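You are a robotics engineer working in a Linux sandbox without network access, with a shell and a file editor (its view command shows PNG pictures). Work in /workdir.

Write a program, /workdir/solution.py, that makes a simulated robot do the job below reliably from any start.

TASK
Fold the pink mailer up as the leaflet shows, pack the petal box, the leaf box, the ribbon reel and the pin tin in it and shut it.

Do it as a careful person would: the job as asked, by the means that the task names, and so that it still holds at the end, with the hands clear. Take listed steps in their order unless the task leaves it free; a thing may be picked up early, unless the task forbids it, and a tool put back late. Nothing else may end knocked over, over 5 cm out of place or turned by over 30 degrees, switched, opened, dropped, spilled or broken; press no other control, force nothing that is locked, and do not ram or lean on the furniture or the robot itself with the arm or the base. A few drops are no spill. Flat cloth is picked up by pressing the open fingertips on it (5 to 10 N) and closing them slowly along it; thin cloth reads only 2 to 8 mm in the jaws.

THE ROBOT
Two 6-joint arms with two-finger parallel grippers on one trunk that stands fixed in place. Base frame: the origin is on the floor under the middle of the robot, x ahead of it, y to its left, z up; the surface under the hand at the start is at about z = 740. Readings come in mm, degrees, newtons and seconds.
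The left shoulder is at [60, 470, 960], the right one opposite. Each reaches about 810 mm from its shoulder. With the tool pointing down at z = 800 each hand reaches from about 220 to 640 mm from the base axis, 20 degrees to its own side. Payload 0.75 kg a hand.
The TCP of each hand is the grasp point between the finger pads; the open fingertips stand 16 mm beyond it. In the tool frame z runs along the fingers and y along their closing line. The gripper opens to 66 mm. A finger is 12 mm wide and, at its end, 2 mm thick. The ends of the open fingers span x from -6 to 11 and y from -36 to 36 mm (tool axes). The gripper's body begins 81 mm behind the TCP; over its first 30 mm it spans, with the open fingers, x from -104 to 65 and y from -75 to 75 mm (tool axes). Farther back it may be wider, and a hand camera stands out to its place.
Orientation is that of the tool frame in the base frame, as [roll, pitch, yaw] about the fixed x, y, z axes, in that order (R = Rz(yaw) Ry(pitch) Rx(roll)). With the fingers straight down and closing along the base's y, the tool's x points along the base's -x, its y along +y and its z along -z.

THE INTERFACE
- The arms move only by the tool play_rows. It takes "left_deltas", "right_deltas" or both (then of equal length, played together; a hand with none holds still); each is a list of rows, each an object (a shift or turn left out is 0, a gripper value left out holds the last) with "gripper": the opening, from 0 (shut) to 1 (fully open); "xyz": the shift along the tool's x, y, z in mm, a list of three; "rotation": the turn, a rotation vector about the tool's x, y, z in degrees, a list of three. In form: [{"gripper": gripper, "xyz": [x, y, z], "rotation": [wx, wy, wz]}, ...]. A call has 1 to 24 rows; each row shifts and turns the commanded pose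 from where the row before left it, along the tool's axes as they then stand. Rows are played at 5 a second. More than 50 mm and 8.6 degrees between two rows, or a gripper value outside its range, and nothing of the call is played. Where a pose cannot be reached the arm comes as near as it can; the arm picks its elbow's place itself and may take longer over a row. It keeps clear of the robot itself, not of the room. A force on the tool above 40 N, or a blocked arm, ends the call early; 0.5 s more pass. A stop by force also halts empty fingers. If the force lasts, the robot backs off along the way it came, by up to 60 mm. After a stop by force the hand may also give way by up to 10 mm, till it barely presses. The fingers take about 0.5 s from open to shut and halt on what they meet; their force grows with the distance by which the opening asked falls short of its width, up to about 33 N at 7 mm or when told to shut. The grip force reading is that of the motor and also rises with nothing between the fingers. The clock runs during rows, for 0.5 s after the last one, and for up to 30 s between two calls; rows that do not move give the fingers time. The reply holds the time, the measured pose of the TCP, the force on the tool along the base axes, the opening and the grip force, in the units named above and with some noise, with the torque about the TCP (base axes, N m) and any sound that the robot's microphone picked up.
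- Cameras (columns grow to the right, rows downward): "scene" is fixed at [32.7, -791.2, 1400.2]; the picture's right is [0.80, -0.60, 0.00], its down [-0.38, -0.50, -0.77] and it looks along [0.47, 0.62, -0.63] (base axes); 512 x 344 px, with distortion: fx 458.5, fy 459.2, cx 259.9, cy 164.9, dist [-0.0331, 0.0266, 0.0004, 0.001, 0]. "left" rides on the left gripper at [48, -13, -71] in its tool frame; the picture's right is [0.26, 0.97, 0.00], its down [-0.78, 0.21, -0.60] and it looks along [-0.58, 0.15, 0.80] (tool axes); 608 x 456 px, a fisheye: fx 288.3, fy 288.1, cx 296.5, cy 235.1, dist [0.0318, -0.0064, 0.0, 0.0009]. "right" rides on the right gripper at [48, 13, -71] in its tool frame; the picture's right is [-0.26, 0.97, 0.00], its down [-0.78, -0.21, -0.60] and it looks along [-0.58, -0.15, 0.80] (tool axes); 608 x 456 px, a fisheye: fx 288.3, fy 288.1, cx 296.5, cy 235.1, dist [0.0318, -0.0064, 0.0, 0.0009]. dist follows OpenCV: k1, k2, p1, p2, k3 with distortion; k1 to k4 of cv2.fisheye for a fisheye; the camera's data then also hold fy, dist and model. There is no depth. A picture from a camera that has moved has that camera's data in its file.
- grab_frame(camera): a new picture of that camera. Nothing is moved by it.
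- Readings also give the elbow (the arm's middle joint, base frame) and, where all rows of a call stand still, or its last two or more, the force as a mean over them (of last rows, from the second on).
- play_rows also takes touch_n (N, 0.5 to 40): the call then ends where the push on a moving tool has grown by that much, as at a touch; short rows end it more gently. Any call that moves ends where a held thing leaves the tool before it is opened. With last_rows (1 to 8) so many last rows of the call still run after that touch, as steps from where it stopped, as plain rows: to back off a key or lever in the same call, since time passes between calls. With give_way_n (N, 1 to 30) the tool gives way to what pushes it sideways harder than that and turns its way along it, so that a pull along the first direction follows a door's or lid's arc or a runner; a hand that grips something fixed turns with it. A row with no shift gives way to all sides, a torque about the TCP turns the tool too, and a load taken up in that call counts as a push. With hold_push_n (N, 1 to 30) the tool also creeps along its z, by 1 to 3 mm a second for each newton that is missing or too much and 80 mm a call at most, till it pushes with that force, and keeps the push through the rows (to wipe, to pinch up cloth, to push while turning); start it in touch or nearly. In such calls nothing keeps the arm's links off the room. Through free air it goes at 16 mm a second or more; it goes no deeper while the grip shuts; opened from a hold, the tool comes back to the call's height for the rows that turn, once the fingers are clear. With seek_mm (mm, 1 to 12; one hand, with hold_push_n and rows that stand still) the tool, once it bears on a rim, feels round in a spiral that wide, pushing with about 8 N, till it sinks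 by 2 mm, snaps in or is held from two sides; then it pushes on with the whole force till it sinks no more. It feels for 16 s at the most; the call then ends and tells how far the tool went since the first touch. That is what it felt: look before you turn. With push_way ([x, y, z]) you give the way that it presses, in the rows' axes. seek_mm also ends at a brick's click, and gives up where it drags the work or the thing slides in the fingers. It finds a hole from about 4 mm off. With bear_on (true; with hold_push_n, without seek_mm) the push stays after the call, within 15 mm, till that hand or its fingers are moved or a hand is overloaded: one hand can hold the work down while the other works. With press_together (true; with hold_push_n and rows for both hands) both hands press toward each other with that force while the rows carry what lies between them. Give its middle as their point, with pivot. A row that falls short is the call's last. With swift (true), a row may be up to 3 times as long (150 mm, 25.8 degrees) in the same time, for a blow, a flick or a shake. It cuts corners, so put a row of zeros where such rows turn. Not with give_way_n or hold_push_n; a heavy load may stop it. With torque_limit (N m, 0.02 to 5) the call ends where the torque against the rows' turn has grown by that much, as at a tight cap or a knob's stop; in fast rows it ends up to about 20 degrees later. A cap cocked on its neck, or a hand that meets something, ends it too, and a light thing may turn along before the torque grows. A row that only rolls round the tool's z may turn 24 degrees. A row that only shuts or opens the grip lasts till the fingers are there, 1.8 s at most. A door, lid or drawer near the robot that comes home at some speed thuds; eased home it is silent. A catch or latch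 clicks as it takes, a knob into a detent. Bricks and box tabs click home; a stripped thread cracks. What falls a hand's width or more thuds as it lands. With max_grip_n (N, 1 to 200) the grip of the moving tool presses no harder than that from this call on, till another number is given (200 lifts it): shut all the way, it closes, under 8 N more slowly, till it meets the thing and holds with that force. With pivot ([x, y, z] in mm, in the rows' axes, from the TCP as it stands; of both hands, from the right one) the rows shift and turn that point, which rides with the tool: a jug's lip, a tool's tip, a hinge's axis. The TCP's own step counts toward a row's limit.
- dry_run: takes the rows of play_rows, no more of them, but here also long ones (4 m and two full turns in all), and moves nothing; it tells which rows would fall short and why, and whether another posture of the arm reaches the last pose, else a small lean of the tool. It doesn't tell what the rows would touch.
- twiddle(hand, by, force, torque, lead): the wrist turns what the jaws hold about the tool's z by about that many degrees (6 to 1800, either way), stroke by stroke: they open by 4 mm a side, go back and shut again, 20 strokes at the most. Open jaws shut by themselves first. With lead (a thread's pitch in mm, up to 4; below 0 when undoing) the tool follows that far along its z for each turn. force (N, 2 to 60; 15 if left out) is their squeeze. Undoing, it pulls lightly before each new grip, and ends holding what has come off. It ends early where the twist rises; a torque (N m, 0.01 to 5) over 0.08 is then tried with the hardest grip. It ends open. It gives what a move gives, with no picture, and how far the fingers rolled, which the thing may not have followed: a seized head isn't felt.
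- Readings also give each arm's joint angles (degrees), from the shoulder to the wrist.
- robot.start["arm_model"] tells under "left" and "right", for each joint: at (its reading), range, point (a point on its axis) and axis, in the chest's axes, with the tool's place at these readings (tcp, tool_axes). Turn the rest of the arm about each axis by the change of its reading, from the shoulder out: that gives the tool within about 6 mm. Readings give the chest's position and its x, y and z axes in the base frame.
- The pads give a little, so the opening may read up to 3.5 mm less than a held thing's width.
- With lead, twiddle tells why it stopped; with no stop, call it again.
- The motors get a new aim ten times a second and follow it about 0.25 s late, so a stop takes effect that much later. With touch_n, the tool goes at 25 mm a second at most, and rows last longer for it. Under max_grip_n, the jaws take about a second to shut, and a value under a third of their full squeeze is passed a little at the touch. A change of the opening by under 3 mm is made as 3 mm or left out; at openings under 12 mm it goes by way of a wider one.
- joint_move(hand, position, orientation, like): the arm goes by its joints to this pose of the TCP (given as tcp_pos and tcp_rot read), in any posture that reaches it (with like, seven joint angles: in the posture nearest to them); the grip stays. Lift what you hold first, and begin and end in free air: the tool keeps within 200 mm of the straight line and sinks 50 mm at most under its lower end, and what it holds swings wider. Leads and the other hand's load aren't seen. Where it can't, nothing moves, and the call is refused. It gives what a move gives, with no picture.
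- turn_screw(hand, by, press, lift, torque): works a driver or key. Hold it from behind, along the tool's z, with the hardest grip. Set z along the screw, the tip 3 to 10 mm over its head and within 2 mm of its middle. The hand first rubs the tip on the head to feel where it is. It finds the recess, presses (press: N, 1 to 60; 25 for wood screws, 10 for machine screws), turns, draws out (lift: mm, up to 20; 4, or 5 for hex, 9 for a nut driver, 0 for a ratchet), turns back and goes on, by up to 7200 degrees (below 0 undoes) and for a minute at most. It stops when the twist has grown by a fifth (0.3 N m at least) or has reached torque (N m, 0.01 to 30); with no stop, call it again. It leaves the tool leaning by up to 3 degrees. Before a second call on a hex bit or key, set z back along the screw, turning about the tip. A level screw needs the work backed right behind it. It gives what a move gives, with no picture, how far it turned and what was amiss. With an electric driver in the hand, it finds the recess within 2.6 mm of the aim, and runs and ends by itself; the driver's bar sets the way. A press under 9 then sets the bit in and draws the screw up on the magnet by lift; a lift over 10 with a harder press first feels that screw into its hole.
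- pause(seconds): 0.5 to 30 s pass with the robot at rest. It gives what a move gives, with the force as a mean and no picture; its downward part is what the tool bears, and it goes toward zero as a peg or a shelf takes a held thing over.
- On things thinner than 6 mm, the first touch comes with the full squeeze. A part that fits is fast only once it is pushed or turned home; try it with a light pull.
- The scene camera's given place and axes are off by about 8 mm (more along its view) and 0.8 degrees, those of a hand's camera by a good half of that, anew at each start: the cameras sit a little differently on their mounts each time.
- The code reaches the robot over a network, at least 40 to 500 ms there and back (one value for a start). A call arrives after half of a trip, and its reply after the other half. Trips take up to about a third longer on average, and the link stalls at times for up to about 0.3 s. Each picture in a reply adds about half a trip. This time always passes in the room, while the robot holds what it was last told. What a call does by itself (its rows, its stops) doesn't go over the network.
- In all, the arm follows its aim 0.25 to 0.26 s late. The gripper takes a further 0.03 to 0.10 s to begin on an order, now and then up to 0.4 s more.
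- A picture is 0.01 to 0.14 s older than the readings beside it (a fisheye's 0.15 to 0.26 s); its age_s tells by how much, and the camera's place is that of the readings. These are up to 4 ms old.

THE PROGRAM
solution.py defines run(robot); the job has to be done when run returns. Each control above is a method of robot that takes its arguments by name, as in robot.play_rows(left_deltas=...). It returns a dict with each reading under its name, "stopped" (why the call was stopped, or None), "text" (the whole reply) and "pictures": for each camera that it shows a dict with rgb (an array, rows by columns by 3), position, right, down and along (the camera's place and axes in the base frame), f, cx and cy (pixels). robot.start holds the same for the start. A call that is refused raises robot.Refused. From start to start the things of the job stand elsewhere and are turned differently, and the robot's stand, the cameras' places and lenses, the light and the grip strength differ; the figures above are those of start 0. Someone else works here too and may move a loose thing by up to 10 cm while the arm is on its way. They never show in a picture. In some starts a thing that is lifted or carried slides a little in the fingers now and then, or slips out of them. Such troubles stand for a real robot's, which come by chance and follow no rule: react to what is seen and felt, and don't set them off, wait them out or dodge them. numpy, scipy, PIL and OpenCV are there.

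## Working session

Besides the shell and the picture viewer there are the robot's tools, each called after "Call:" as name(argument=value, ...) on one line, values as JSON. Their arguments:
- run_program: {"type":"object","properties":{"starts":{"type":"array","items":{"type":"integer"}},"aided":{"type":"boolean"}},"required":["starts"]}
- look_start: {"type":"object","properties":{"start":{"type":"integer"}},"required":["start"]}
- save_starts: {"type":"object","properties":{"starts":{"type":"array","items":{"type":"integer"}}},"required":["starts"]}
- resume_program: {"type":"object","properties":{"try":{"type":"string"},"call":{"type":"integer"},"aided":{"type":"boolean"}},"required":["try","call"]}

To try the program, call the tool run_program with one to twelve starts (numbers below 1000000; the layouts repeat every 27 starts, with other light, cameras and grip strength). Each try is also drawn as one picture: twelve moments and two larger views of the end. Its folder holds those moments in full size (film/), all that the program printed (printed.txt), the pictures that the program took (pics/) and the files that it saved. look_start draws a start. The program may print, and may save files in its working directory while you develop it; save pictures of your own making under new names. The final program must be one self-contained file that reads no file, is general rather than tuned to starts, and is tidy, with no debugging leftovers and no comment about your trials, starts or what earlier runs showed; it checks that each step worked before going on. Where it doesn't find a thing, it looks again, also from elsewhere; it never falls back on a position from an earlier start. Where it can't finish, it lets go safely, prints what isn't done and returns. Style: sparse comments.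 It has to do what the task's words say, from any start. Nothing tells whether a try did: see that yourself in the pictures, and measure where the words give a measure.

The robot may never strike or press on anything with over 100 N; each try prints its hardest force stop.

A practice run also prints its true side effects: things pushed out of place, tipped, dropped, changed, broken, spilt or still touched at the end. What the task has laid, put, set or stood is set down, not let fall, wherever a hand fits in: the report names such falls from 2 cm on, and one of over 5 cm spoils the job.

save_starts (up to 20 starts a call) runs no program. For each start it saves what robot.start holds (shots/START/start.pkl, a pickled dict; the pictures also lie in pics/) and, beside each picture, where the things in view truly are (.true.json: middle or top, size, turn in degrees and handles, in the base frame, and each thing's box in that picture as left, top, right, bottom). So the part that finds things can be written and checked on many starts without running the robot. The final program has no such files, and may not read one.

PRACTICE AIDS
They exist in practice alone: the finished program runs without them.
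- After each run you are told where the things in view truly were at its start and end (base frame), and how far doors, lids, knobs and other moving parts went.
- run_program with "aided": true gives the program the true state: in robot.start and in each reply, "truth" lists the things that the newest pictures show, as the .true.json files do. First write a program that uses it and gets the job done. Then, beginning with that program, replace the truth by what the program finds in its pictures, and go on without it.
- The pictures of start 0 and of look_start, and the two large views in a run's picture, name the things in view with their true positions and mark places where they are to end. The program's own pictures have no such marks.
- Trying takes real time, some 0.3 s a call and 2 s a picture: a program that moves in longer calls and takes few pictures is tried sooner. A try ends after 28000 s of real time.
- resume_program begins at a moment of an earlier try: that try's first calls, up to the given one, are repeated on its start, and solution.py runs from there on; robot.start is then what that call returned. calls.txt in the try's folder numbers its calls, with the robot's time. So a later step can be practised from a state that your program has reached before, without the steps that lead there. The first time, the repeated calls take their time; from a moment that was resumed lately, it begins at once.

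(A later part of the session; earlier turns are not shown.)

```bash
cd /workdir && cat src/a_math.py src/b_arms.py src/c_model.py
```

```text
"""Folds the pink mailer, packs the four things in it and shuts it. Lengths in mm, angles in degrees."""
from functools import partial

import cv2
import numpy as np
from scipy.ndimage import gaussian_filter1d, map_coordinates
from scipy.optimize import least_squares
from scipy.spatial import ConvexHull
from scipy.spatial.transform import Rotation

EX, EY, EZ = np.eye(3)
HANDS = ('left', 'right')
SIDE = {'left': 1.0, 'right': -1.0}
TABLE = 740.0


class Failed(Exception):
    pass


def vec(*v):
    return np.array(v, float)


def norm(v):
    return float(np.linalg.norm(v))


def unit(v):
    return np.asarray(v, float) / norm(v)


def sin(a):
    return np.sin(np.radians(a))


def cos(a):
    return np.cos(np.radians(a))


def wrap(a, period=360):
    return (a + period / 2) % period - period / 2


def heading(v):
    return float(np.degrees(np.arctan2(v[1], v[0])))


def rot_x(a):
    c, s = cos(a), sin(a)
    return np.array([[1, 0, 0], [0, c, -s], [0, s, c]])


def rot_y(a):
    c, s = cos(a), sin(a)
    return np.array([[c, 0, s], [0, 1, 0], [-s, 0, c]])


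def rot_z(a):
    c, s = cos(a), sin(a)
    return np.array([[c, -s, 0], [s, c, 0], [0, 0, 1]])


def rot(v):
    return cv2.Rodrigues(np.radians(np.asarray(v, float)))[0]


def rotvec(R):
    return Rotation.from_matrix(R).as_rotvec(degrees=True)


def frame(z, x=None, y=None):
    z = unit(z)
    y = unit(np.cross(z, x)) if y is None else unit(np.cross(z, np.cross(y, z)))
    return np.stack([np.cross(y, z), y, z], 1)


def leaning(lean, camera):
    """The tool pointing down, its wrist leaning by so many degrees toward x and y, its camera toward a side."""
    return frame(rot(vec(-lean[1], lean[0], 0)) @ -EZ, x=vec(*camera, 0))


def blend(a, b, t):
    return a[0] + (b[0] - a[0]) * t, a[1] @ rot(rotvec(a[1].T @ b[1]) * t)


# ---------------------------------------------------------------- kinematics

UPPER = vec(59.55, 0, 300)
FOREARM, WRIST_TO_TCP = 300.0, 199.7
LOW = vec(-175, -104, 2, -175, -105, -175)
HIGH = vec(175, 70, 178, 175, 126, 175)
TOOL = rot_y(90)


def shoulder(hand):
    return vec(60, 470 * SIDE[hand], 960)


def chain(hand, q):
    m, base = -SIDE[hand], shoulder(hand)
    waist = rot_z(m * q[0])
    elbow = base + waist @ rot_y(q[1]) @ UPPER
    fore = waist @ rot_y(q[1] + q[2] - 90)
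    wrist = elbow + fore[:, 0] * FOREARM
    rolled = fore @ rot_x(m * q[3])
    bent = rolled @ rot_y(q[4])
    R = bent @ rot_x(m * q[5]) @ TOOL
    axes = np.array([m * EZ, waist[:, 1], waist[:, 1], m * fore[:, 0], rolled[:, 1], m * bent[:, 0]])
    return wrist + R[:, 2] * WRIST_TO_TCP, R, axes, np.array([base, base, elbow, wrist, wrist, wrist])


def forward(hand, q):
    return chain(hand, q)[:2]


def jacobian(hand, q, point=None):
    p, _, axes, points = chain(hand, q)
    return np.vstack([np.cross(axes, (p if point is None else point) - points).T, axes.T])


def inverse(hand, p, R, near=None):
    m, w = -SIDE[hand], p - R[:, 2] * WRIST_TO_TCP - shoulder(hand)
    upper, lean = norm(UPPER), heading(UPPER[[2, 0]])
    c = (w @ w - upper ** 2 - FOREARM ** 2) / (2 * upper * FOREARM)
    if abs(c) > 1:
        return None
    bend = np.degrees(np.arccos(c))
    lift = heading([w[2], norm(w[:2])]) - heading([upper + FOREARM * c, FOREARM * sin(bend)]) - lean
    M = (rot_z(heading(w)) @ rot_y(lift + bend + lean - 90)).T @ R @ TOOL.T
    q = vec(m * heading(w), lift, bend + lean, m * heading([-M[2, 0], M[1, 0]]),
            np.degrees(np.arccos(np.clip(M[0, 0], -1, 1))), m * heading([M[0, 2], M[0, 1]]))
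    if near is None:
        return q
    both = [q, q * [1, 1, 1, 1, -1, 1] + [0, 0, 0, 180, 0, 180]]
    for s in both:
        s[[3, 5]] = near[[3, 5]] + wrap(s[[3, 5]] - near[[3, 5]])
    return min(both, key=lambda s: np.abs(s - near)[3:].sum())


# ---------------------------------------------------------------- cameras

class Camera:
    def __init__(self, picture):
        self.rgb = np.ascontiguousarray(picture['rgb'][..., :3])
        self.p = np.array(picture['position'], float)
        u, _, v = np.linalg.svd(np.stack([picture['right'], picture['down'], picture['along']], 1))
        self.R = u @ v
        self.f = vec(picture['f'], picture.get('fy', picture['f']))
        self.c = vec(picture['cx'], picture['cy'])
        self.k = np.array(picture.get('dist', [0] * 5), float)
        self.fisheye = picture.get('model') == 'fisheye'
        self.size = vec(self.rgb.shape[1], self.rgb.shape[0])

    def project(self, points):
        X, k = (points - self.p) @ self.R, self.k
        r = np.hypot(X[..., 0], X[..., 1]) + 1e-9
        if self.fisheye:
            t = np.arctan2(r, X[..., 2])
            u = np.minimum(t * t, 2.5)
            return X[..., :2] * (t * (1 + u * (k[0] + u * (k[1] + u * (k[2] + u * k[3])))) / r)[..., None] * self.f + self.c
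        z = np.maximum(X[..., 2], r * 0.7)
        x, y = X[..., 0] / z, X[..., 1] / z
        u = x * x + y * y
        g = 1 + u * (k[0] + u * (k[1] + u * k[4]))
        return np.stack([x * g + 2 * k[2] * x * y + k[3] * (u + 2 * x * x),
                         y * g + k[2] * (u + 2 * y * y) + 2 * k[3] * x * y], -1) * self.f + self.c

    def ray(self, pixels):
        d, k = (np.asarray(pixels, float) - self.c) / self.f, self.k
        t = r = np.linalg.norm(d, axis=-1) + 1e-9
        for _ in range(8):
            u = t * t
            t = r / (1 + u * (k[0] + u * (k[1] + u * (k[2] + u * k[3] if self.fisheye else k[4]))))
        a = t if self.fisheye else np.arctan(t)
        return np.concatenate([d * (np.sin(a) / r)[..., None], np.cos(a)[..., None]], -1) @ self.R.T

    def on_plane(self, pixels, z):
        d = self.ray(pixels)
        return self.p + d * ((z - self.p[2]) / np.minimum(d[..., 2], -1e-3))[..., None]


# ---------------------------------------------------------------- arms

TIP = vec(3.4, 0, 16)
OPEN = 66.0
STIFFNESS = vec(60, 265, 227, 10, 37, 10.4)


def read_pose(reply, hand):
    return vec(*reply[hand + '_tcp_pos']), Rotation.from_euler('xyz', reply[hand + '_tcp_rot'], degrees=True).as_matrix()


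class Droop:
    """Learns how far each joint rests from its command: a constant, gravity, friction and a local remainder."""

    def __init__(self):
        self.x = np.array([[0] * 6, [0, 0.6, 0.4, 0, 0, 0], [0.3, 0.47, 0.33, 0.2, 0.05, 0.2], [0] * 6], float).T
        self.P = np.array([np.diag(vec(0.15, a, 0.15, 0.12) ** 2) for a in (0.01, 0.2, 0.25, 1, 0.6, 1)])

    @staticmethod
    def terms(hand, q, lag):
        p, R = forward(hand, q)
        lever = -jacobian(hand, q, p + R @ vec(-20, 0, -110))[2] / 300
        return np.stack([np.ones(6), lever, -lag, np.ones(6)], 1)

    def forget(self, turn):
        keep = np.exp(-np.abs(turn).max() / 10)
        self.x[:, 3] *= keep
        self.P[:, 3] *= keep
        self.P[:, :, 3] *= keep
        self.P[:, 3, 3] += (1 - keep ** 2) * 0.12 ** 2

    def learn(self, terms, miss, valid):
        for j in np.flatnonzero(valid & (np.abs(miss) < 1.5)):
            self.P[j, 3, 3] += 0.05 ** 2
            gain = self.P[j] @ terms[j] / (terms[j] @ self.P[j] @ terms[j] + 0.05 ** 2)
            self.x[j] += gain * miss[j]
            self.P[j] -= np.outer(gain, terms[j] @ self.P[j])


class Arm:
    """One arm. Its poses are those of the point between the fingertips, corrected by the calibration."""

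    def __init__(self, hand, start):
        self.hand, self.side = hand, SIDE[hand]
        self.offset = np.zeros(6)
        self.adrift = True
        self.read(start)
        camera = Camera(start['pictures'][hand])
        p, R = self.reading
        self.mount = R.T @ (camera.p - p), R.T @ camera.R
        self.droop = Droop()
        self.grip = self.width
        self.anchor(self.reading)

    def read(self, reply):
        self.reading = read_pose(reply, self.hand)
        rough = np.delete(np.array(reply[self.hand + '_joint angles'], float), 2)
        p, R = forward(self.hand, rough)
        J = jacobian(self.hand, rough) * np.r_[[np.pi / 180] * 3, 1, 1, 1][:, None]
        weight = vec(10, 10, 10, 25, 25, 25)
        miss = np.r_[self.reading[0] - p, rotvec(self.reading[1] @ R.T)]
        A = J * weight[:, None]
        self.q = rough + np.linalg.solve(A.T @ A + np.eye(6) * 25 ** 2, A.T @ (miss * weight))
        self.width = reply[self.hand + '_grip_width']
        self.force = vec(*reply[self.hand + '_ft_force'])

    def anchor(self, pose):
        self.command = pose
        self.aim = self.q.copy()
        self.lag = np.zeros(6)
        self.push = np.zeros(3)
        self.lever = 0.0

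    def sag(self, q):
        return (Droop.terms(self.hand, q, self.lag) * self.droop.x).sum(1)

    def learn(self, before):
        miss = self.q - self.aim
        dragged = ((self.q - before) * self.lag > 0.06) | (miss * self.lag < 0)
        self.droop.learn(Droop.terms(self.hand, self.aim, self.lag), miss, dragged & (np.abs(self.lag) > 0.95))

    def pose_at(self, q):
        p, R = forward(self.hand, q + self.offset)
        return p + R @ TIP, R

    def pose(self):
        return self.pose_at(self.q)

    def target(self):
        return self.pose_at(self.aim)

    def joints_for(self, p, R, near=None):
        q = inverse(self.hand, p - R @ TIP, R, None if near is None else near + self.offset)
        if q is None:
            return None
        q = q - self.offset
        return q if (q > LOW + 3).all() and (q < HIGH - 3).all() and q[2] > 22 else None

    def place_camera(self, camera, q):
        p, R = forward(self.hand, q + self.offset)
        camera.p, camera.R = p + R @ self.mount[0], R @ self.mount[1]
        camera.slip, camera.play = np.zeros(6), vec(1.2, 1.2, 1.2, 0.35, 0.35, 0.35)

    def command_for(self, q, push):
        """The pose to ask for to get to joints q: ahead of them by the joints' friction and by the push wanted."""
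        self.lag = np.clip(self.lag + (q - self.aim) / 0.12, -1, 1)
        self.droop.forget(q - self.aim)
        self.aim, self.push = q, push
        p, R = self.pose_at(q)
        torque = jacobian(self.hand, q, p + R[:, 1] * self.lever)[:3].T @ push / 1000
        return forward(self.hand, q - self.sag(q) + np.degrees(torque / STIFFNESS))

    def row(self, pose, grip):
        (p0, R0), (p, R) = self.command, pose
        row = {'xyz': (R0.T @ (p - p0)).tolist(), 'rotation': rotvec(R0.T @ R).tolist()}
        if abs(grip - self.grip) > 0.01:
            row['gripper'] = float(np.clip(grip / OPEN, 0, 1))
        self.command, self.grip = pose, grip
        return row

    def line(self, poses, speed=100, grip=None, push=None):
        """Steps of 0.2 s along straight lines through the poses."""
        steps, q, a = [], self.aim, self.target()
        for b in poses:
            b = np.asarray(b[0], float), a[1] if b[1] is None else b[1]
            n = max(norm(b[0] - a[0]) / (0.2 * speed), norm(rotvec(a[1].T @ b[1])) / min(6.5, 1.5 + 0.05 * speed))
            n, t = max(1, int(np.ceil(n - 0.01))), 0.0
            while t < 1 - 1e-6:
                dt = min(1 / n, 1 - t)
                while True:
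                    new = self.joints_for(*blend(a, b, t + dt), q)
                    if new is None:
                        raise Failed(f'the {self.hand} arm cannot reach {np.round(b[0])}')
                    if np.abs(new - q).max() < 11 or dt < 0.02 / n:
                        break
                    dt /= 2
                q, t = new, t + dt
                steps.append(q)
            a = b
        last = ([self.aim] + steps)[-2]
        if np.abs(q - last).max() > 0.5:
            steps[-1:] = [last + (q - last) * t for t in (0.6, 0.88, 1)]
        return self.dress(steps, grip, push)

    def follow(self, stations, speed=45):
        """Steps through stations of pose, opening and push, all three changing evenly."""
        steps, (a, grip, push), q = [], (self.target(), self.grip, self.push), self.aim
        for b, new_grip, new_push in stations:
            n = max(1, int(np.ceil(max(norm(b[0] - a[0]) / (0.2 * speed), norm(rotvec(a[1].T @ b[1])) / 4, abs(new_grip - grip) / 8))))
            for t in np.arange(1, n + 1) / n:
                q = self.joints_for(*blend(a, b, t), q)
                if q is None:
                    raise Failed(f'the {self.hand} arm cannot reach {np.round(b[0])}')
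                steps.append((q, grip + (new_grip - grip) * t, push + (new_push - push) * t))
            a, grip, push = b, new_grip, new_push
        return steps

    def swing(self, goal, speed=150, grip=None):
        """Steps along a straight line in the joints."""
        path = [self.pose_at(self.aim + (goal - self.aim) * t) for t in np.linspace(0, 1, 13)]
        n = max(max(norm(b[0] - a[0]) / (0.2 * speed), norm(rotvec(a[1].T @ b[1])) / 6.5) for a, b in zip(path, path[1:]))
        n = max(1, int(np.ceil(max(n * 12, np.abs(goal - self.aim).max() / 10))))
        share = np.r_[np.arange(1, n), n - 0.4, n - 0.12, n] / n
        return self.dress([self.aim + (goal - self.aim) * t for t in share], grip, None)

    def dress(self, steps, grip, push):
        push = self.push if push is None else np.asarray(push, float)
        return [(q, self.grip if grip is None else grip, self.push + (push - self.push) * (i + 1) / len(steps))
                for i, q in enumerate(steps)]

    def stay(self, n=1, grip=None, push=None):
        return self.dress([self.aim] * n, grip, push)


class Body:
    """Both arms and the cameras."""

    def __init__(self, robot):
        self.robot = robot
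        self.arms = {hand: Arm(hand, robot.start) for hand in HANDS}
        self.left, self.right = self.arms['left'], self.arms['right']
        self.reply, self.clicks = robot.start, 0

    def take(self, reply):
        self.reply = reply
        self.clicks += str(reply.get('heard', '')).count('click')
        for arm in self.arms.values():
            arm.read(reply)

    def command(self, arm, pose, like):
        angles = Rotation.from_matrix(pose[1]).as_euler('xyz', degrees=True)
        self.take(self.robot.joint_move(hand=arm.hand, position=pose[0].tolist(), orientation=angles.tolist(),
                                        like=np.insert(like, 2, 0).tolist()))
        arm.command = pose

    def jump(self, arm, q):
        self.command(arm, forward(arm.hand, q), q)
        arm.anchor(arm.command)
        arm.adrift = False

    def play(self, plans, rest=0, free=False, **options):
        """Plays the arms' steps together. Free moves, which touch nothing, teach the droop."""
        before, aims = {arm: arm.q for arm in plans}, []
        for i in range(max(len(steps) for steps in plans.values()) + rest):
            steps = {arm: steps[min(i, len(steps) - 1)] for arm, steps in plans.items()}
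            aims.append({arm: (arm.command_for(q, push), grip) for arm, (q, grip, push) in steps.items()})
        while aims:
            rows, done = {arm: [] for arm in aims[0]}, []
            for aim in aims:
                legs = {arm: (arm.command, pose) for arm, (pose, _) in aim.items()}
                parts = 1 + int(max(max(norm(b[0] - a[0]) / 49, norm(rotvec(a[1].T @ b[1])) / 8.4) for a, b in legs.values()))
                if len(done) + parts > 24:
                    break
                done += [done[-1] + 1 if done else 1] * parts
                for arm, (a, b) in legs.items():
                    rows[arm] += [arm.row(blend(a, b, (k + 1) / parts), aim[arm][1]) for k in range(parts)]
            idle = {arm: arm.reading for arm in self.arms.values() if arm not in plans}
            self.take(self.robot.play_rows(**{arm.hand + '_deltas': r for arm, r in rows.items()}, **options))
            stop = self.reply['stopped'] or ''
            if 'left the tool' in stop:
                # A stop sets both arms' commands to where the arms are, so they are given their commands anew.
                aims = aims[done[int(stop.split()[3]) - 1] - 1:]
                aims = [{**{arm: (arm.command, arm.grip) for arm in idle}, **aim} for aim in aims]
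                for arm in idle:
                    arm.command = idle[arm]
                for arm in plans:
                    self.command(arm, aims[0][arm][0], arm.q)
                    arm.grip = -1.0
                aims = aims[1:] or aims
            elif stop or any('out of reach' in key for key in self.reply):
                for arm in self.arms.values() if stop else plans:
                    arm.anchor(arm.reading)
                    arm.adrift = True
                raise Failed(f'a move ended early: {stop or "out of reach"}')
            else:
                aims = aims[done[-1]:]
        for arm in plans if free else ():
            if not arm.adrift and norm(arm.force) < 18:
                arm.learn(before[arm])

    def move(self, arm, p, R=None, speed=100, grip=None, push=None, **options):
        self.play({arm: arm.line([(p, R)], speed, grip, push)}, **options)

    def stay(self, arm, rows, grip=None, push=None, **options):
        self.play({arm: arm.stay(rows, grip, push)}, **options)

    def pause(self, seconds):
        self.take(self.robot.pause(seconds=seconds))

    def settle(self, *arms, within=1.2, tries=4):
        """Works off what the joints' friction has left of the way to the target."""
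        for _ in range(tries):
            plans = {}
            for arm in arms:
                if norm(arm.pose()[0] - arm.target()[0]) < within or norm(arm.force) > 18:
                    continue
                miss = arm.aim - arm.q
                lever = np.linalg.norm(jacobian(arm.hand, arm.q)[:3], axis=0) * np.pi / 180
                off = np.abs(miss) * np.maximum(lever, 1) > 0.4 * within
                arm.lag = np.where(off, np.sign(miss), arm.lag)
                plans[arm] = arm.stay(1)
            if not plans:
                break
            self.play(plans, free=True)

    def insist(self, *arms, within=1.5, most=7, tries=2):
        """Pushes harder, within a limit, where a load keeps the fingertips from their target."""
        for _ in range(tries):
            plans = {}
            for arm in arms:
                miss = arm.target()[0] - arm.pose()[0]
                if norm(miss) > within:
                    J = jacobian(arm.hand, arm.aim, arm.target()[0])[:3]
                    push = arm.push + 0.7 * np.linalg.solve(J @ (J / STIFFNESS).T / 1000 + 0.3 * np.eye(3), miss)
                    plans[arm] = arm.stay(2, push=push * min(1, most / norm(push)))
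            if not plans:
                break
            self.play(plans)

    def picture(self, name):
        camera = Camera(self.robot.grab_frame(camera=name)['pictures'][name])
        if name in self.arms:
            camera.arm, camera.q = self.arms[name], self.arms[name].q.copy()
            camera.arm.place_camera(camera, camera.q)
        return camera


# ---------------------------------------------------------------- the mailer

# The mailer's frame: origin in the middle of the floor, x to the right, y toward the lid, z up.
POSE = ('x', 'y', 'yaw')
CARD = 2.8
HALF_L, HALF_W, EAR_X, WALL_H, LID_L, WING_X = 88.3, 54.5, 85.0, 52.8, 105.4, 77.3


def mirrored(points):
    return [(-x, y) for x, y in reversed(points)]


def make_panels():
    """Name: parent, a point and the axis of its crease, outline on the flat blank, cut edges."""
    notch = [(10.3 * cos(a), -107.7 + 10.3 * sin(a)) for a in (180, 135, 90, 45, 0)]
    flap = [(72.6, 212.7), (72.6, 240), (70.1, 249), (63, 256.9), (52, 260.5)]
    slots = [edge for x in (-81.8, 81.8) for y in (-28.6, 28.6) for edge in (
        [(x - 2.2, y - 10.5), (x - 2.2, y + 10.5)], [(x + 2.2, y + 10.5), (x + 2.2, y - 10.5)],
        [(x + 1.5, y - 11.4), (x - 1.5, y - 11.4)], [(x - 1.5, y + 11.4), (x + 1.5, y + 11.4)])]
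    rim = [(-85, -107.7)] + notch + [(85, -107.7)]
    panels = {
        'floor': (None, None, None, [(-88.3, -54.5), (88.3, -54.5), (88.3, 54.5), (-88.3, 54.5)], slots),
        'front': ('floor', (0, -54.5), -EX, rim + [(85, -54.5), (-85, -54.5)], [rim]),
        'back': ('floor', (0, 54.5), EX, [(-85, 54.5), (85, 54.5), (85, 107.3), (-85, 107.3)], []),
        'lid': ('back', (0, 107.3), EX, [(-77.3, 107.3), (77.3, 107.3), (77.3, 212.7), (-77.3, 212.7)], []),
        'flap': ('lid', (0, 212.7), EX, flap + mirrored(flap), [flap + mirrored(flap)])}
    ear = [(85, 58), (131, 58), (135.5, 62), (135.5, 89.5), (110, 104), (85, 105.4)]
    front_ear = [(x, -y) for x, y in reversed(ear)]
    wing = [(77.3, 108.5), (84, 111), (91.6, 115), (100.1, 122.4), (110, 135), (121, 154), (121.1, 191.5), (77.3, 206.7)]
    outer = [(88.3, -56), (141.4, -56), (141.4, 56), (88.3, 56)]
    inner = [(148.1, -51.7), (199.4, -48.9), (199.4, 48.9), (148.1, 51.7)]
    for name, parent, x, outline, cuts in (
            ('front ear', 'front', 85, front_ear, [front_ear]),
            ('back ear', 'back', 85, ear, [ear]),
            ('wing', 'lid', 77.3, wing, [wing[1:]]),
            ('outer', 'floor', 88.3, outer, [outer[:2], outer[2:]]),
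            ('top', 'outer', 141.4, [(141.4, -52), (148.1, -51.7), (148.1, 51.7), (141.4, 52)], []),
            ('inner', 'top', 148.1, inner, [inner[:2] + [(199.4, -41)], [(199.4, -15), (199.4, 15)], [(199.4, 41)] + inner[2:]])):
        own = parent in ('outer', 'top')
        panels['right ' + name] = ('right ' * own + parent, (x, 0), -EY, outline, cuts)
        panels['left ' + name] = ('left ' * own + parent, (-x, 0), EY, mirrored(outline), [mirrored(c) for c in cuts])
    return panels


def edge_samples(cuts, spacing=4.0):
    points, normals = [], []
    for cut in cuts:
        for a, b in zip(np.array(cut[:-1], float), np.array(cut[1:], float)):
            n, t = max(1, int(norm(b - a) / spacing)), unit(b - a)
            points += [np.r_[a + (b - a) * (i + 0.5) / n, 0] for i in range(n)]
            normals += [vec(t[1], -t[0], 0)] * n
    return np.reshape(points, (-1, 3)), np.reshape(normals, (-1, 3))


PANELS = make_panels()
CREASES = [name for name in PANELS if name != 'floor']
EDGES = {name: edge_samples(panel[4]) for name, panel in PANELS.items()}
FLAT_POINTS, FLAT_NORMALS = (np.concatenate([e[i] for e in EDGES.values()]) for i in (0, 1))


class Mailer:
    def __init__(self, x, y, yaw):
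        self.state = dict.fromkeys(CREASES, 0.0)
        self.state.update(x=x, y=y, yaw=yaw)

    def frames(self, **changes):
        """For each panel, the turn and shift that take it from the flat blank to where it is."""
        s = {**self.state, **changes}
        out = {'floor': (rot_z(s['yaw']), vec(s['x'], s['y'], TABLE + CARD / 2))}
        for name in CREASES:
            parent, point, axis = PANELS[name][:3]
            R, p = out[parent]
            turn, point = rot(axis * s[name]), vec(*point, 0)
            out[name] = R @ turn, p + R @ (point - turn @ point)
        return out

    @property
    def place(self):
        return vec(*(self.state[name] for name in POSE))

    @property
    def R(self):
        return rot_z(self.state['yaw'])

    def at(self, x, y, z=0.0):
        """The world's point for a point in the mailer's frame; z counts from the table."""
        return self.R @ vec(x, y, z) + vec(self.state['x'], self.state['y'], TABLE)

    def local(self, p):
        return (p - self.at(0, 0)) @ self.R

    def hand_pose(self, point, lean, camera):
        return self.at(*point), self.R @ leaning(lean, camera)


# ---------------------------------------------------------------- colours and edges in pictures

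TABLE_GREEN = vec(109, 132, 109)


def prepare(camera):
    """Balances the picture by the table's green and sorts its pixels by colour."""
    if hasattr(camera, 'pink'):
        return
    rgb, gain = camera.rgb.astype(np.float32), np.ones(3, np.float32)
    soft = cv2.blur(rgb, (3, 3))
    for least in (0.012, 0.035):
        pixels = soft[::4, ::4].reshape(-1, 3) * gain
        light = pixels.sum(1)
        table = (pixels[:, 1] - np.maximum(pixels[:, 0], pixels[:, 2]) > least * light) & (light > 150)
        if table.mean() > 0.02:
            gain *= TABLE_GREEN / np.median(pixels[table], 0)
    camera.light = rgb @ gain
    camera.pink = np.maximum(rgb[..., 0] * gain[0] - rgb[..., 1] * gain[1], 0)
    r, g, b = (soft * gain).transpose(2, 0, 1)
    light = r + g + b
    green = (g - np.maximum(r, b) > 0.022 * light + 2.5) & (np.abs(r - b) < 0.1 * light)
    card = (r - g > 0.035 * light + 11) & (g > 0.52 * r) & (b > 0.85 * g)
    red = (g <= 0.52 * r) & (r > 45) & (b < 0.7 * r) & (b > 0.6 * g)
    yellow = (r - b > 0.13 * light) & (g > 0.65 * r) & (g - b > 0.09 * light) & (light > 120)
    blue = (b - r > 0.1 * light) & (b - g > 0.04 * light) & (light > 110)
    plain = ~(green | card | red | yellow | blue)
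    dark = plain & (light < 230)
    camera.colours = dict(green=green, card=card, red=red, yellow=yellow, blue=blue, dark=dark, white=plain & (light > 380))
    camera.hidden = cv2.dilate(cv2.erode(dark.astype(np.uint8), np.ones((9, 9))), np.ones((15, 15)))


def evidence(camera, **weights):
    prepare(camera)
    return sum(camera.colours[name] * np.float32(weight) for name, weight in weights.items())


def across(camera, points, tangents, normals):
    """Where edge points show in the picture, the outward way across the edge there, and whether they can be seen."""
    prepare(camera)
    uv = camera.project(points)
    t = camera.project(points + tangents) - uv
    n = np.stack([t[:, 1], -t[:, 0]], 1) / (np.linalg.norm(t, axis=1)[:, None] + 1e-9)
    n *= np.sign(((camera.project(points + normals) - uv) * n).sum(1))[:, None]
    return uv, n, in_view(camera, uv)


def in_view(camera, uv):
    inside = (uv > 4).all(1) & (uv < camera.size - 5).all(1)
    return inside & (map_coordinates(camera.hidden, uv.T[::-1], order=0, cval=1) == 0)


def find_edges(camera, points, tangents, normals, reach):
    """Searches across each projected edge point for the place where pink ends."""
    uv, n, _ = across(camera, points, tangents, normals)
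    s = np.arange(-reach - 4, reach + 4.01, 0.5)
    grid = (uv[:, None] + n[:, None] * s[None, :, None]).transpose(2, 0, 1)[::-1]
    pink, light = (map_coordinates(image, grid, order=1) for image in (camera.pink, camera.light))
    drop = -gaussian_filter1d(pink, 1.5, axis=1, order=1)
    k = (drop * np.exp(-0.5 * (s / (0.9 * reach)) ** 2))[:, 6:-6].argmax(1) + 6
    i = np.arange(len(points))
    before, peak, after = drop[i, k - 1], drop[i, k], drop[i, k + 1]
    found = uv + n * (s[k] + 0.5 * np.clip((before - after) / (2 * (before - 2 * peak + after) - 1e-9), -1, 1))[:, None]
    ok = (pink[i, k - 5] > 0.06 * light[i, k - 5]) & (peak > 1.5) & (peak >= np.maximum(before, after))
    ok &= np.minimum(pink[i, k + 2], pink[i, k + 5]) < 0.6 * pink[i, k - 5]
    return found, n, ok & in_view(camera, found)


def flat_edges(state):
    R = rot_z(state[2])
    normals = FLAT_NORMALS @ R.T
    return FLAT_POINTS @ R.T + vec(state[0], state[1], TABLE + CARD), np.cross(EZ, normals), normals


def solve(residuals, x, prior, spread, scale, rounds=4):
    """Robust least squares with a Gaussian prior; gives the solution, its residuals and its covariance."""
    x = x.copy()
    for _ in range(rounds):
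        r = residuals(x)
        J = np.stack([(residuals(x + 0.02 * e) - r) / 0.02 for e in np.eye(len(x))], 1)
        step = np.zeros(len(x))
        for _ in range(3):
            w = 1 / (scale ** 2 + (r + J @ step) ** 2)
            H = J.T @ (J * w[:, None]) + np.diag(spread ** -2.0)
            step = -np.linalg.solve(H, J.T @ (w * r) + (x - prior) / spread ** 2)
        x += step
        if np.abs(step).max() < 0.3:
            break
    return x, residuals(x), np.linalg.inv(H)
```

```bash
cd /workdir && cat src/d_calib.py src/e_space.py src/f_sight.py
```

```text
# ---------------------------------------------------------------- finding the blank, calibrating the arms

def top_view(camera, image, xs, ys, z=TABLE):
    X, Y = np.meshgrid(xs, ys, indexing='ij')
    uv = camera.project(np.stack([X, Y, np.full_like(X, z)], -1)).astype(np.float32)
    return cv2.remap(image, uv[..., 0], uv[..., 1], cv2.INTER_LINEAR)


def match_blank(cameras, yaws, middle, reach, cell=5.0):
    """The place and turn at which the flat blank best covers pink and leaves the table green."""
    half = int(300 / cell)
    xs, ys = (c + cell * np.arange(-half - int(reach / cell), half + int(reach / cell) + 1) for c in middle[:2])
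    seen = sum(top_view(c, evidence(c, card=1, green=-1), xs, ys) for c in cameras)
    best = (-np.inf,)
    for yaw in yaws:
        shape = np.zeros((2 * half + 1, 2 * half + 1), np.uint8)
        for panel in PANELS.values():
            corners = np.array(panel[3]) @ rot_z(yaw)[:2, :2].T / cell + half
            cv2.fillPoly(shape, [np.round(corners[:, ::-1] * 16).astype(np.int32)], 1, shift=4)
        shape = 2.0 * shape - cv2.dilate(shape, np.ones((9, 9)))
        _, score, _, (j, i) = cv2.minMaxLoc(cv2.matchTemplate(seen, shape.astype(np.float32), cv2.TM_CCORR))
        best = max(best, (score * cell ** 2, xs[i + half], ys[j + half], float(yaw)))
    return best[0], vec(*best[1:])


def align_camera(camera, blank):
    """Finds the flat blank's edges in one picture by moving the camera freely until they fit."""
    _, seen = match_blank([camera], blank[2] + np.arange(-18, 19, 2), blank, 60, 4.0)
    turn = rot_z(blank[2] - seen[2])
    p = turn @ (camera.p - vec(*seen[:2], 0)) + vec(*blank[:2], 0)
    R, x = turn @ camera.R, np.zeros(6)
    camera.p, camera.R = p, R
    points, tangents, normals = flat_edges(blank)
    for reach in (30, 20, 12, 8, 5, 3):
        found, n, ok = find_edges(camera, points, tangents, normals, reach)

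        def residuals(x):
            camera.p, camera.R = p + x[:3], rot(x[3:]) @ R
            return ((camera.project(points[ok]) - found[ok]) * n[ok]).sum(1)

        if ok.sum() < 50:
            return False
        x, r, _ = solve(residuals, x, np.zeros(6), vec(15, 15, 15, 4, 4, 4), reach / 6)
    good = np.abs(r) < 1
    keep = np.flatnonzero(ok)[good]
    camera.matches = keep, found[keep], n[keep]
    return good.mean() > 0.8 and good.sum() > 60


def finger_edges(width):
    """Points, tangents and inward points along the open fingers' outlines, in the tool's frame."""
    lines = (((-1.5, 0, 16.1), (-23.0, 5.9, -44.1), np.linspace(0.03, 1, 14)),
             ((8.3, 2.3, 16.1), (16.5, 19.4, -24.1), np.linspace(0.05, 1, 14)),
             ((-1.5, 0, 16.1), (8.3, 0, 16.1), np.linspace(0.2, 0.8, 5)))
    rows = []
    for mirror in (vec(1, 1, 1), vec(1, -1, 1)):
        for a, b, shares in lines:
            a, b, inside = ((vec(*v) + EY * width / 2) * mirror for v in (a, b, (4, 3, -4)))
            t = unit(b - a)
            rows += [(p, t, inside + t * ((p - inside) @ t)) for p in a + (b - a) * shares[:, None]]
    return np.array(rows).transpose(1, 0, 2)


def fit_mount(arm, cameras):
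    """Where the hand's camera really sits, from how it sees the hand's own fingers."""
    (p, R), x = arm.mount, np.zeros(6)
    points, tangents, inside = finger_edges(arm.width)
    camera, i = cameras[0], np.arange(len(points))
    for other in cameras:
        prepare(other)
    light = np.mean([other.light for other in cameras], 0)

    def seen(x, points):
        camera.p, camera.R = p + x[:3], rot(x[3:]) @ R
        return camera.project(points)

    for reach in (50, 40, 25, 15, 8, 4, 3):
        uv = seen(x, points)
        t = seen(x, points + tangents) - uv
        n = np.stack([t[:, 1], -t[:, 0]], 1) / np.linalg.norm(t, axis=1)[:, None]
        n *= np.sign(((uv - seen(x, inside)) * n).sum(1))[:, None]
        s = np.arange(-reach - 3, reach + 3.01, 0.5)
        v = map_coordinates(light, (uv[:, None] + n[:, None] * s[None, :, None]).transpose(2, 0, 1)[::-1], order=1, mode='nearest')
        rise = gaussian_filter1d(v, 1.5, axis=1, order=1)
        k = (rise / (np.roll(v, 5, 1) + 30) * np.exp(-0.5 * (s / reach) ** 2))[:, 6:-6].argmax(1) + 6
        k += np.stack([rise[i, k + j] for j in range(-2, 3)], 1).argmax(1) - 2
        before, peak, after = rise[i, k - 1], rise[i, k], rise[i, k + 1]
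        found = uv + n * (s[k] + 0.5 * np.clip((before - after) / (2 * (before - 2 * peak + after) - 1e-9), -1, 1))[:, None]
        x, r, _ = solve(lambda x: ((seen(x, points) - found) * n).sum(1)[peak > 5] / 2, x, np.zeros(6),
                        vec(4, 4, 5, 0.3, 0.3, 0.3), reach / 10)
    arm.mount = p + x[:3], rot(x[3:]) @ R


def fit_arms(arms, cameras, blank, mounts):
    """Joint offsets, camera mounts and the blank's place from the edges found in all pictures."""
    def residuals(x):
        for arm, mount, own in zip(arms, mounts, (x[3:15], x[15:])):
            arm.offset = own[:6].copy()
            arm.mount = mount[0] + own[6:9], rot(own[9:]) @ mount[1]
        points, out = flat_edges(x[:3])[0], []
        for camera in cameras:
            camera.arm.place_camera(camera, camera.q)
            keep, found, n = camera.matches
            out.append(((camera.project(points[keep]) - found) * n).sum(1) / 6)
        return np.concatenate(out)

    prior = np.r_[blank, np.zeros(24)]
    spread = np.r_[30, 30, 5, [1, 1, 1, 3, 3, 6, 0.3, 0.3, 0.3, 0.25, 0.25, 0.25] * 2]
    x = prior
    for scale in (3, 0.6, 0.2):
        x, r, _ = solve(residuals, x, prior, spread, scale, 6)
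    parts = np.split(np.abs(r) * 6, np.cumsum([len(camera.matches[0]) for camera in cameras])[:-1])
    return x[:3], [float(np.median(part)) for part in parts]


# ---------------------------------------------------------------- room for the hands

PLATE_X, PLATE_Z = 185.0, 875.0


def box_corners(xs, ys, zs):
    return np.array([(x, y, z) for x in xs for y in ys for z in zs], float) - TIP


def solid(corners):
    return corners, np.unique(ConvexHull(corners).equations.round(4), axis=0)


FINGER = np.array([(-1.5, 0, 16), (8.3, 0, 16), (-1.5, 2.3, 16), (8.3, 2.3, 16), (-31, 8, -65), (-31, 30, -65),
                   (28, 6, -45), (28, 26, -45), (-31, 8, -81), (28, 8, -81), (-31, 32, -81), (28, 32, -81)]) - TIP
FINGERS = solid(FINGER), solid(FINGER * (1, -1, 1))
CASING = [solid(box_corners(*spans)) for spans in (
    ((-40, 32), (-75, 75), (-81, -125)), ((-122, -40), (-24, 24), (-87, -153)),
    ((32, 67), (-28, 28), (-78, -112)), ((-42, 42), (-45, 45), (-125, -235)))]


def casing_points():
    steps = np.linspace(0, 1, 6)
    weights = np.array([[a * b * c for a in (1 - u, u) for b in (1 - v, v) for c in (1 - w, w)]
                        for u in steps for v in steps for w in steps if {u, v, w} & {0, 1}])
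    return np.concatenate([weights @ corners for corners, _ in CASING])


CASING_POINTS = casing_points()


def hand_points(pose, width):
    finger = np.concatenate([FINGER, (FINGER[:4] + FINGER[8:]) / 2, (3 * FINGER[:4] + FINGER[8:]) / 4]) + EY * width / 2
    return np.concatenate([CASING_POINTS, finger, finger * (1, -1, 1)]) @ pose[1].T + pose[0]


def gaps(pose, width, points):
    """About how far the points are from the fingers and from the rest of the hand."""
    local = (points - pose[0]) @ pose[1]
    local = local[np.abs(local - (0, 0, -120)).max(1) < 170]

    def gap(planes, points):
        return (points @ planes[:, :3].T + planes[:, 3]).max(1).min(initial=50)

    return (min(gap(planes, local - EY * s * width / 2) for (_, planes), s in zip(FINGERS, (1, -1))),
            min(gap(planes, local) for _, planes in CASING))


def panel_points(outline, spacing=8.0):
    outline = np.array(outline, np.float32)
    low, high = outline.min(0), outline.max(0)
    grid = [(x, y) for x in np.arange(low[0] + 3, high[0], spacing) for y in np.arange(low[1] + 3, high[1], spacing)]
    inside = [(x, y, 0) for x, y in grid if cv2.pointPolygonTest(outline, (float(x), float(y)), False) > 0]
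    return np.concatenate([inside, edge_samples([list(outline) + [outline[0]]], spacing / 2)[0]])


SURFACES = {name: panel_points(panel[3]) for name, panel in PANELS.items()}


def mailer_points(mailer, without=(), **changes):
    return np.concatenate([SURFACES[name] @ R.T + p for name, (R, p) in mailer.frames(**changes).items() if name not in without])


def plate_gap(arm, q, width):
    p, R = forward(arm.hand, q)
    points = hand_points((p + R @ TIP, R), width)
    return np.maximum(points[:, 0] - PLATE_X, points[:, 2] - PLATE_Z).min()


# ---------------------------------------------------------------- following the mailer in pictures

RASTER = vec(-210, -115)


def lineage(name):
    return [name] + lineage(PANELS[name][0]) if name else []


def panel_rims(name):
    """Points and outward normals all round a panel, and which of them lie on a cut edge."""
    outline, (cut, normals) = PANELS[name][3], EDGES[name]
    points, outward = edge_samples([outline + outline[:1]])
    rest = np.array([np.linalg.norm(cut - p, axis=1).min(initial=9) > 2.5 for p in points])
    return np.r_[cut, points[rest]], np.r_[normals, outward[rest]], np.arange(len(cut) + rest.sum()) < len(cut)


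def panel_raster():
    labels = np.zeros((420, 385), np.uint8)
    for k, panel in enumerate(PANELS.values()):
        cv2.fillPoly(labels, [np.round((np.array(panel[3]) - RASTER)[:, ::-1]).astype(np.int32)], k + 1)
    return labels


def outline_points(outline):
    pairs = zip(np.array(outline, float), np.roll(outline, -1, 0))
    return np.array([np.r_[a + (b - a) * t, 0] for a, b in pairs for t in np.linspace(0, 1, 2 + int(norm(b - a) / 25))[:-1]])


RIMS = [panel_rims(name) for name in PANELS]
OWNERS = np.concatenate([[k] * len(rim[0]) for k, rim in enumerate(RIMS)])
CUT = np.concatenate([rim[2] for rim in RIMS])
LABELS = panel_raster()
OUTLINES = [outline_points(panel[3]) for panel in PANELS.values()]
MOVED_BY = {name: np.array([name in lineage(other) for other in PANELS]) for name in CREASES}


def first_hit(frames, origin, points):
    """For the rays to the points, the share of the way at which each first meets the card."""
    nearest = np.full(len(points), np.inf)
    for k, (R, p) in enumerate(frames.values()):
        o, v = (origin - p) @ R, (points - origin) @ R
        t = -o[2] / (v[:, 2] + 1e-9)
        i, j = np.clip(o[:2] + v[:, :2] * t[:, None] - RASTER + 0.5, 0, vec(*LABELS.shape) - 1).astype(int).T
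        nearest = np.where((LABELS[i, j] == k + 1) & (t > 0), np.minimum(nearest, t), nearest)
    return nearest


def visible_edges(frames, camera, panels=None):
    """The cut edges and the outline of the mailer that the camera should see, and the panel of each point."""
    rims = [(points @ R.T + p, normals @ R.T, np.tile(R[:, 2] * np.sign((camera.p - p) @ R[:, 2]), (len(points), 1)))
            for (R, p), (points, normals, _) in zip(frames.values(), RIMS)]
    use = np.ones(len(OWNERS), bool) if panels is None else panels[OWNERS]
    points, normals, faces = (np.concatenate(part)[use] for part in zip(*rims))
    tangents, sight = np.cross(faces, normals), points - camera.p
    sight /= np.linalg.norm(sight, axis=1)[:, None]
    out = np.cross(tangents, sight)
    slant = np.linalg.norm(out, axis=1)
    out *= (np.sign((out * normals).sum(1)) / (slant + 1e-9))[:, None]
    edges = points + np.where(CUT[use, None], faces, out) * CARD / 2
    inner, outer = np.split(first_hit(frames, camera.p, np.r_[points + faces * 1.6 - normals * 2, edges + out * 3]), 2)
    behind = (outer - 1) * np.linalg.norm(points - camera.p, axis=1)
    keep = (inner > 1) & (slant > 0.3) & np.where(CUT[use], behind > np.where(OWNERS[use] == 0, -3, 7), np.isinf(outer))
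    return edges[keep], tangents[keep], out[keep], OWNERS[use][keep]


def silhouette(frames, camera, scale=1.0):
    mask = np.zeros((camera.size[::-1] * scale).astype(int), np.uint8)
    points = np.concatenate([outline @ R.T + p for outline, (R, p) in zip(OUTLINES, frames.values())])
    corners = np.round(((camera.project(points) + 0.5) * scale - 0.5) * 16).astype(np.int32)
    for polygon in np.split(corners, np.cumsum([len(outline) for outline in OUTLINES])[:-1]):
        cv2.fillPoly(mask, [polygon], 1, shift=4)
    return mask


def overlap(frames, camera):
    """How well the mailer's shape covers pink and nothing else, in pixels."""
    if not hasattr(camera, 'shape'):
        camera.shape = cv2.resize(evidence(camera, card=1, green=-1, white=-0.5), None, None, 0.5, 0.5, cv2.INTER_AREA)
    return 4 * float(camera.shape[silhouette(frames, camera, 0.5) > 0].sum())


def edge_match(frames, camera, panels):
    """The length, in pixels, along which the panels' edges lie where pink ends."""
    if not hasattr(camera, 'smooth'):
        camera.smooth = cv2.GaussianBlur(camera.pink, (0, 0), 0.8)
    points, tangents, normals, _ = visible_edges(frames, camera, panels)
    uv, n, seen = across(camera, points, tangents, normals)
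    pink = np.array([map_coordinates(camera.smooth, (uv + n * s).T[::-1], order=1) for s in (-3, 0.5, 2, 3.5)])
    drop = np.clip((pink[0] - pink[1:].min(0)) / (pink[0] + 15), 0, 0.5) * 2
    length = np.linalg.norm(camera.project(points + tangents * 4) - uv, axis=1)
    return float(((drop - 0.3) * length)[seen].sum())


def scan(mailer, name, prior, spread, values, score):
    low, high = (-np.inf, np.inf) if name in POSE else (-75, 135) if name.endswith(('ear', 'lid')) else (-8, 135)
    values = np.unique(np.clip(values, low, high))
    merit = [score(mailer.frames(**{name: value})) - 60 * ((value - prior) / spread) ** 2 for value in values]
    mailer.state[name] = float(values[int(np.argmax(merit))])


def refine(mailer, cameras, prior, spreads, reaches):
    """Fits the mailer and, within their play, the cameras to the edges. Gives the share of edges that fit."""
    names = list(spreads)
    spread = np.concatenate([[spreads[name] for name in names]] + [camera.play for camera in cameras])
    for reach in reaches:
        frames, rows, misses, seen = mailer.frames(), [], [], []
        for i, camera in enumerate(cameras):
            points, tangents, normals, owners = visible_edges(frames, camera)
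            found, n, ok = find_edges(camera, points, tangents, normals, reach)
            uv = camera.project(points)
            g = np.stack([((camera.project(points + e) - uv) * n).sum(1) for e in np.eye(3)], 1)
            J = np.zeros((len(points), len(spread)))
            for k, name in enumerate(names):
                if name in ('x', 'y'):
                    J[:, k] = g[:, POSE.index(name)]
                    continue
                parent, point, axis = ('floor', (0, 0), EZ) if name == 'yaw' else PANELS[name][:3]
                R, p = frames[parent]
                J[:, k] = np.cross(points - R @ vec(*point, 0) - p, g) @ R @ axis * np.pi / 180
                J[:, k] *= name == 'yaw' or MOVED_BY[name][owners]
            J[:, len(names) + 6 * i:][:, :6] = -np.c_[g, np.cross(points - camera.p, g) * np.pi / 180]
            rows.append(J[ok])
            misses.append(((uv - found) * n).sum(1)[ok])
            seen.append((owners[in_view(camera, uv) | ok], owners[ok]))
        J, r = np.concatenate(rows), np.concatenate(misses)
        x = np.concatenate([[mailer.state[name] - prior[name] for name in names]] + [camera.slip for camera in cameras])
        step = np.zeros(len(x))
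        for scale in np.geomspace(reach / 2, max(0.7, reach / 8), 5):
            w = 0.3 / (scale ** 2 + (r + J @ step) ** 2) ** 2 * scale ** 2
            H = J.T @ (J * w[:, None]) + np.diag(spread ** -2.0)
            step = -np.linalg.solve(H, J.T @ (w * r) + x / spread ** 2)
        for name, change in zip(names, step):
            mailer.state[name] += change
        for camera, change in zip(cameras, step[len(names):].reshape(-1, 6)):
            camera.slip, camera.p, camera.R = camera.slip + change, camera.p + change[:3], rot(change[3:]) @ camera.R
    due, found = (np.concatenate(part) for part in zip(*seen))
    fitting = found[np.abs(r + J @ step) < 1.5]
    doubt = dict(zip(names, np.sqrt(np.diag(np.linalg.inv(H)))))
    for name in names[3:]:
        if MOVED_BY[name][fitting].sum() < max(5, 0.3 * MOVED_BY[name][due].sum()):
            doubt[name] = spreads[name]
    return len(fitting) / (len(due) + 20), doubt


def track(mailer, cameras, spreads):
    """Updates the mailer's place and angles, each believed to within its spread. Gives the fit and the new spreads."""
    prior, spreads = dict(mailer.state), {name: spreads[name] for name in POSE + tuple(CREASES) if spreads[name]}
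    loose = [name for name in spreads if spreads[name] >= (2 if name in POSE else 7)]

    def cover(frames):
        return sum(overlap(frames, camera) for camera in cameras)

    for width, count in ((2.4, 13), (1.5, 11), (0.5, 7), (0.2, 5)):
        for name in loose:
            values = mailer.state[name] + spreads[name] * np.linspace(-width, width, count)
            scan(mailer, name, prior[name], spreads[name], values, cover)
    refine(mailer, cameras, prior, spreads, (14, 9, 6))
    hinges = [name for name in loose if name not in POSE]
    for _ in range(2):
        for name in hinges:
            values = mailer.state[name] + np.arange(-200, 200, 2.5)
            values = values[(np.abs(values - prior[name]) < 2.8 * spreads[name]) | (values == mailer.state[name])]
            scan(mailer, name, prior[name], spreads[name], values,
                 lambda frames: cover(frames) + 8 * sum(edge_match(frames, camera, MOVED_BY[name]) for camera in cameras))
        fit, doubt = refine(mailer, cameras, prior, spreads, (7, 4, 3))
        if all(doubt[name] < 4 for name in hinges):
            break
    return fit, doubt


# ---------------------------------------------------------------- the table and the things on it

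CELL = 10.0
GRID_X, GRID_Y = np.arange(60, 901, CELL), np.arange(-640, 641, CELL)
GRID = np.stack(np.meshgrid(GRID_X, GRID_Y, indexing='ij'), -1)


def disc(radius):
    span = np.arange(-int(radius), int(radius) + 1)
    return (np.hypot(*np.meshgrid(span, span)) <= radius).astype(np.uint8)


def footprint(mailer):
    mask = np.zeros(GRID.shape[:2], np.uint8)
    for outline, (R, p) in zip(OUTLINES, mailer.frames().values()):
        cells = ((outline @ R.T + p)[:, :2] - GRID[0, 0]) / CELL
        cv2.fillPoly(mask, [np.round(cells[:, ::-1] * 16).astype(np.int32)], 1, shift=4)
    return mask


class Table:
    """Where the table top is open, where its near edge runs and how far back it is clear of the leaflet."""

    def __init__(self, cameras, mailer):
        green = [top_view(c, cv2.blur(evidence(c, green=1), (5, 5)), GRID_X, GRID_Y) > 0.7 for c in cameras]
        bare = cv2.morphologyEx(np.any(green, 0).astype(np.uint8), cv2.MORPH_OPEN, np.ones((3, 3)))
        self.open = cv2.morphologyEx(bare | footprint(mailer), cv2.MORPH_CLOSE, disc(5), borderValue=0)
        near = np.abs(GRID_Y) < 400
        self.edge = float(np.percentile(GRID_X[bare.argmax(0)][near & bare.any(0)], 30))
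        beyond = (GRID_X > self.edge + 220)[:, None] & (self.open == 0)
        seen = self.open[np.searchsorted(GRID_X, self.edge + 220)] > 0
        if seen.sum() < 30:
            raise Failed('the table is not to be seen')
        ends = np.interp(GRID_Y, GRID_Y[seen], np.where(beyond.any(0), GRID_X[beyond.argmax(0)], GRID_X[-1])[seen])
        self.ends = cv2.erode(ends[None].astype(np.float32), np.ones((1, 5)))[0] - CELL / 2

    def room_behind(self, points):
        """The leaflet leans back, so that there is more room higher up."""
        return (np.interp(points[:, 1], GRID_Y, self.ends) + 0.55 * (points[:, 2] - TABLE) - points[:, 0]).min()


class Thing:
    def __init__(self, name, colour, length, width, height):
        self.name, self.colour, self.length, self.width, self.height = name, colour, length, width, height
        self.round = length == width
        self.place, self.base = None, 0.0
        rim = [(cos(a), sin(a)) for a in range(0, 360, 15)] if self.round else [(1, 1), (-1, 1), (-1, -1), (1, -1)]
        self.rim = np.array(rim) * (length / 2, width / 2)
        # The tin's sides mirror what is around it: only its top can be told by colour.
        self.shape = np.array([(x, y, z) for z in (height - 1 if colour == 'white' else 0, height) for x, y in self.rim])

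    def middle(self, height=0.0):
        return vec(*self.place[:2], TABLE + self.base + height)

    def corners(self, place, scale=1.0):
        return self.shape * (scale, scale, 1) @ rot_z(place[2]).T + vec(*place[:2], TABLE + self.base)

    def points(self):
        rim = edge_samples([list(self.rim) + [self.rim[0]]])[0] @ rot_z(self.place[2]).T
        return np.concatenate([rim + self.middle(z) for z in (2, self.height / 2, self.height)])

    def mask(self, camera, place, scale=1.0):
        mask = np.zeros(camera.rgb.shape[:2], np.uint8)
        corners = np.round(camera.project(self.corners(place, scale)) * 16).astype(np.int32)
        return cv2.fillConvexPoly(mask, cv2.convexHull(corners), 1, shift=4)

    def sort_pixels(self, camera, mailer):
        """The pixels of the thing's colour, those of what it may stand on, and the pale ones of lettering and rims."""
        prepare(camera)
        c = camera.colours
        if self.base:
            ground = np.any([c[name] for name in ('green', 'card', 'red', 'yellow', 'blue') if name != self.colour], 0)
            return c[self.colour], ground, c['white'] & (self.colour != 'white')
        blank = (cv2.dilate(silhouette(mailer.frames(), camera), disc(4)) > 0) & (c['card'] | c['white'])
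        own = (c[self.colour] | c['card'] & (self.colour == 'red')) & ~blank
        return own, c['green'] | blank, c['white'] & ~blank & ~own

    def fit(self, camera, pixels, start):
        """Fits the thing's outline to one picture. Gives its place and how sure that is, from 0 to 1."""
        own, ground, pale = pixels
        image = own.astype(np.float32) - ground * np.float32(0.8) + pale * np.float32(0.3)

        def score(place):
            return cv2.sumElems(image * self.mask(camera, place))[0]

        turns = [0] if self.round else range(0, 180, 15)
        place = max((start + vec(x, y, turn) for turn in turns for x in (-12, 0, 12) for y in (-12, 0, 12)), key=score)
        best = score(place)
        for step in (6, 3, 1.5, 0.7):
            for _ in range(8):
                trials = [place + way * sign * step for way in (EX, EY, EZ * 1.5)[:3 - self.round] for sign in (1, -1)]
                scores = [score(trial) for trial in trials]
                if max(scores) <= best:
                    break
                best, place = max(scores), trials[int(np.argmax(scores))]
        inside = self.mask(camera, place) > 0
        around = (self.mask(camera, place, 1.6) > 0) & (self.mask(camera, place, 1.25) == 0)
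        uv = camera.project(self.corners(place))
        if inside.sum() < 60 or (uv < -15).any() or (uv > camera.size + 15).any():
            return place, 0.0
        filled = 0.3 + 0.7 * (own | pale)[inside].mean() - 1.2 * ground[inside].mean() - 2 * own[around].mean()
        return place, float(min(1, own[inside].mean() * 3) * min(1, 0.2 + ground[around].mean()) * filled)

    def find(self, camera, mailer, allowed):
        """Fits at the likeliest places in one picture."""
        cell, pixels = CELL / 2, self.sort_pixels(camera, mailer)
        xs, ys = np.arange(GRID_X[0], GRID_X[-1] + 1, cell), np.arange(GRID_Y[0], GRID_Y[-1] + 1, cell)
        own = top_view(camera, pixels[0].astype(np.float32), xs, ys, TABLE + self.base + self.height)
        ring = disc(13) - np.pad(disc(10), 3)
        merit = cv2.filter2D(own, -1, disc(4) / disc(4).sum()) - 3 * cv2.filter2D(own, -1, ring / ring.sum())
        merit = merit[::2, ::2] * allowed
        for _ in range(2):
            peak = np.unravel_index(merit.argmax(), merit.shape)
            if merit[peak] > 0.12:
                yield self.fit(camera, pixels, vec(*GRID[peak], 0))
            merit[np.linalg.norm(GRID - GRID[peak], axis=-1) < 60] = 0
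```

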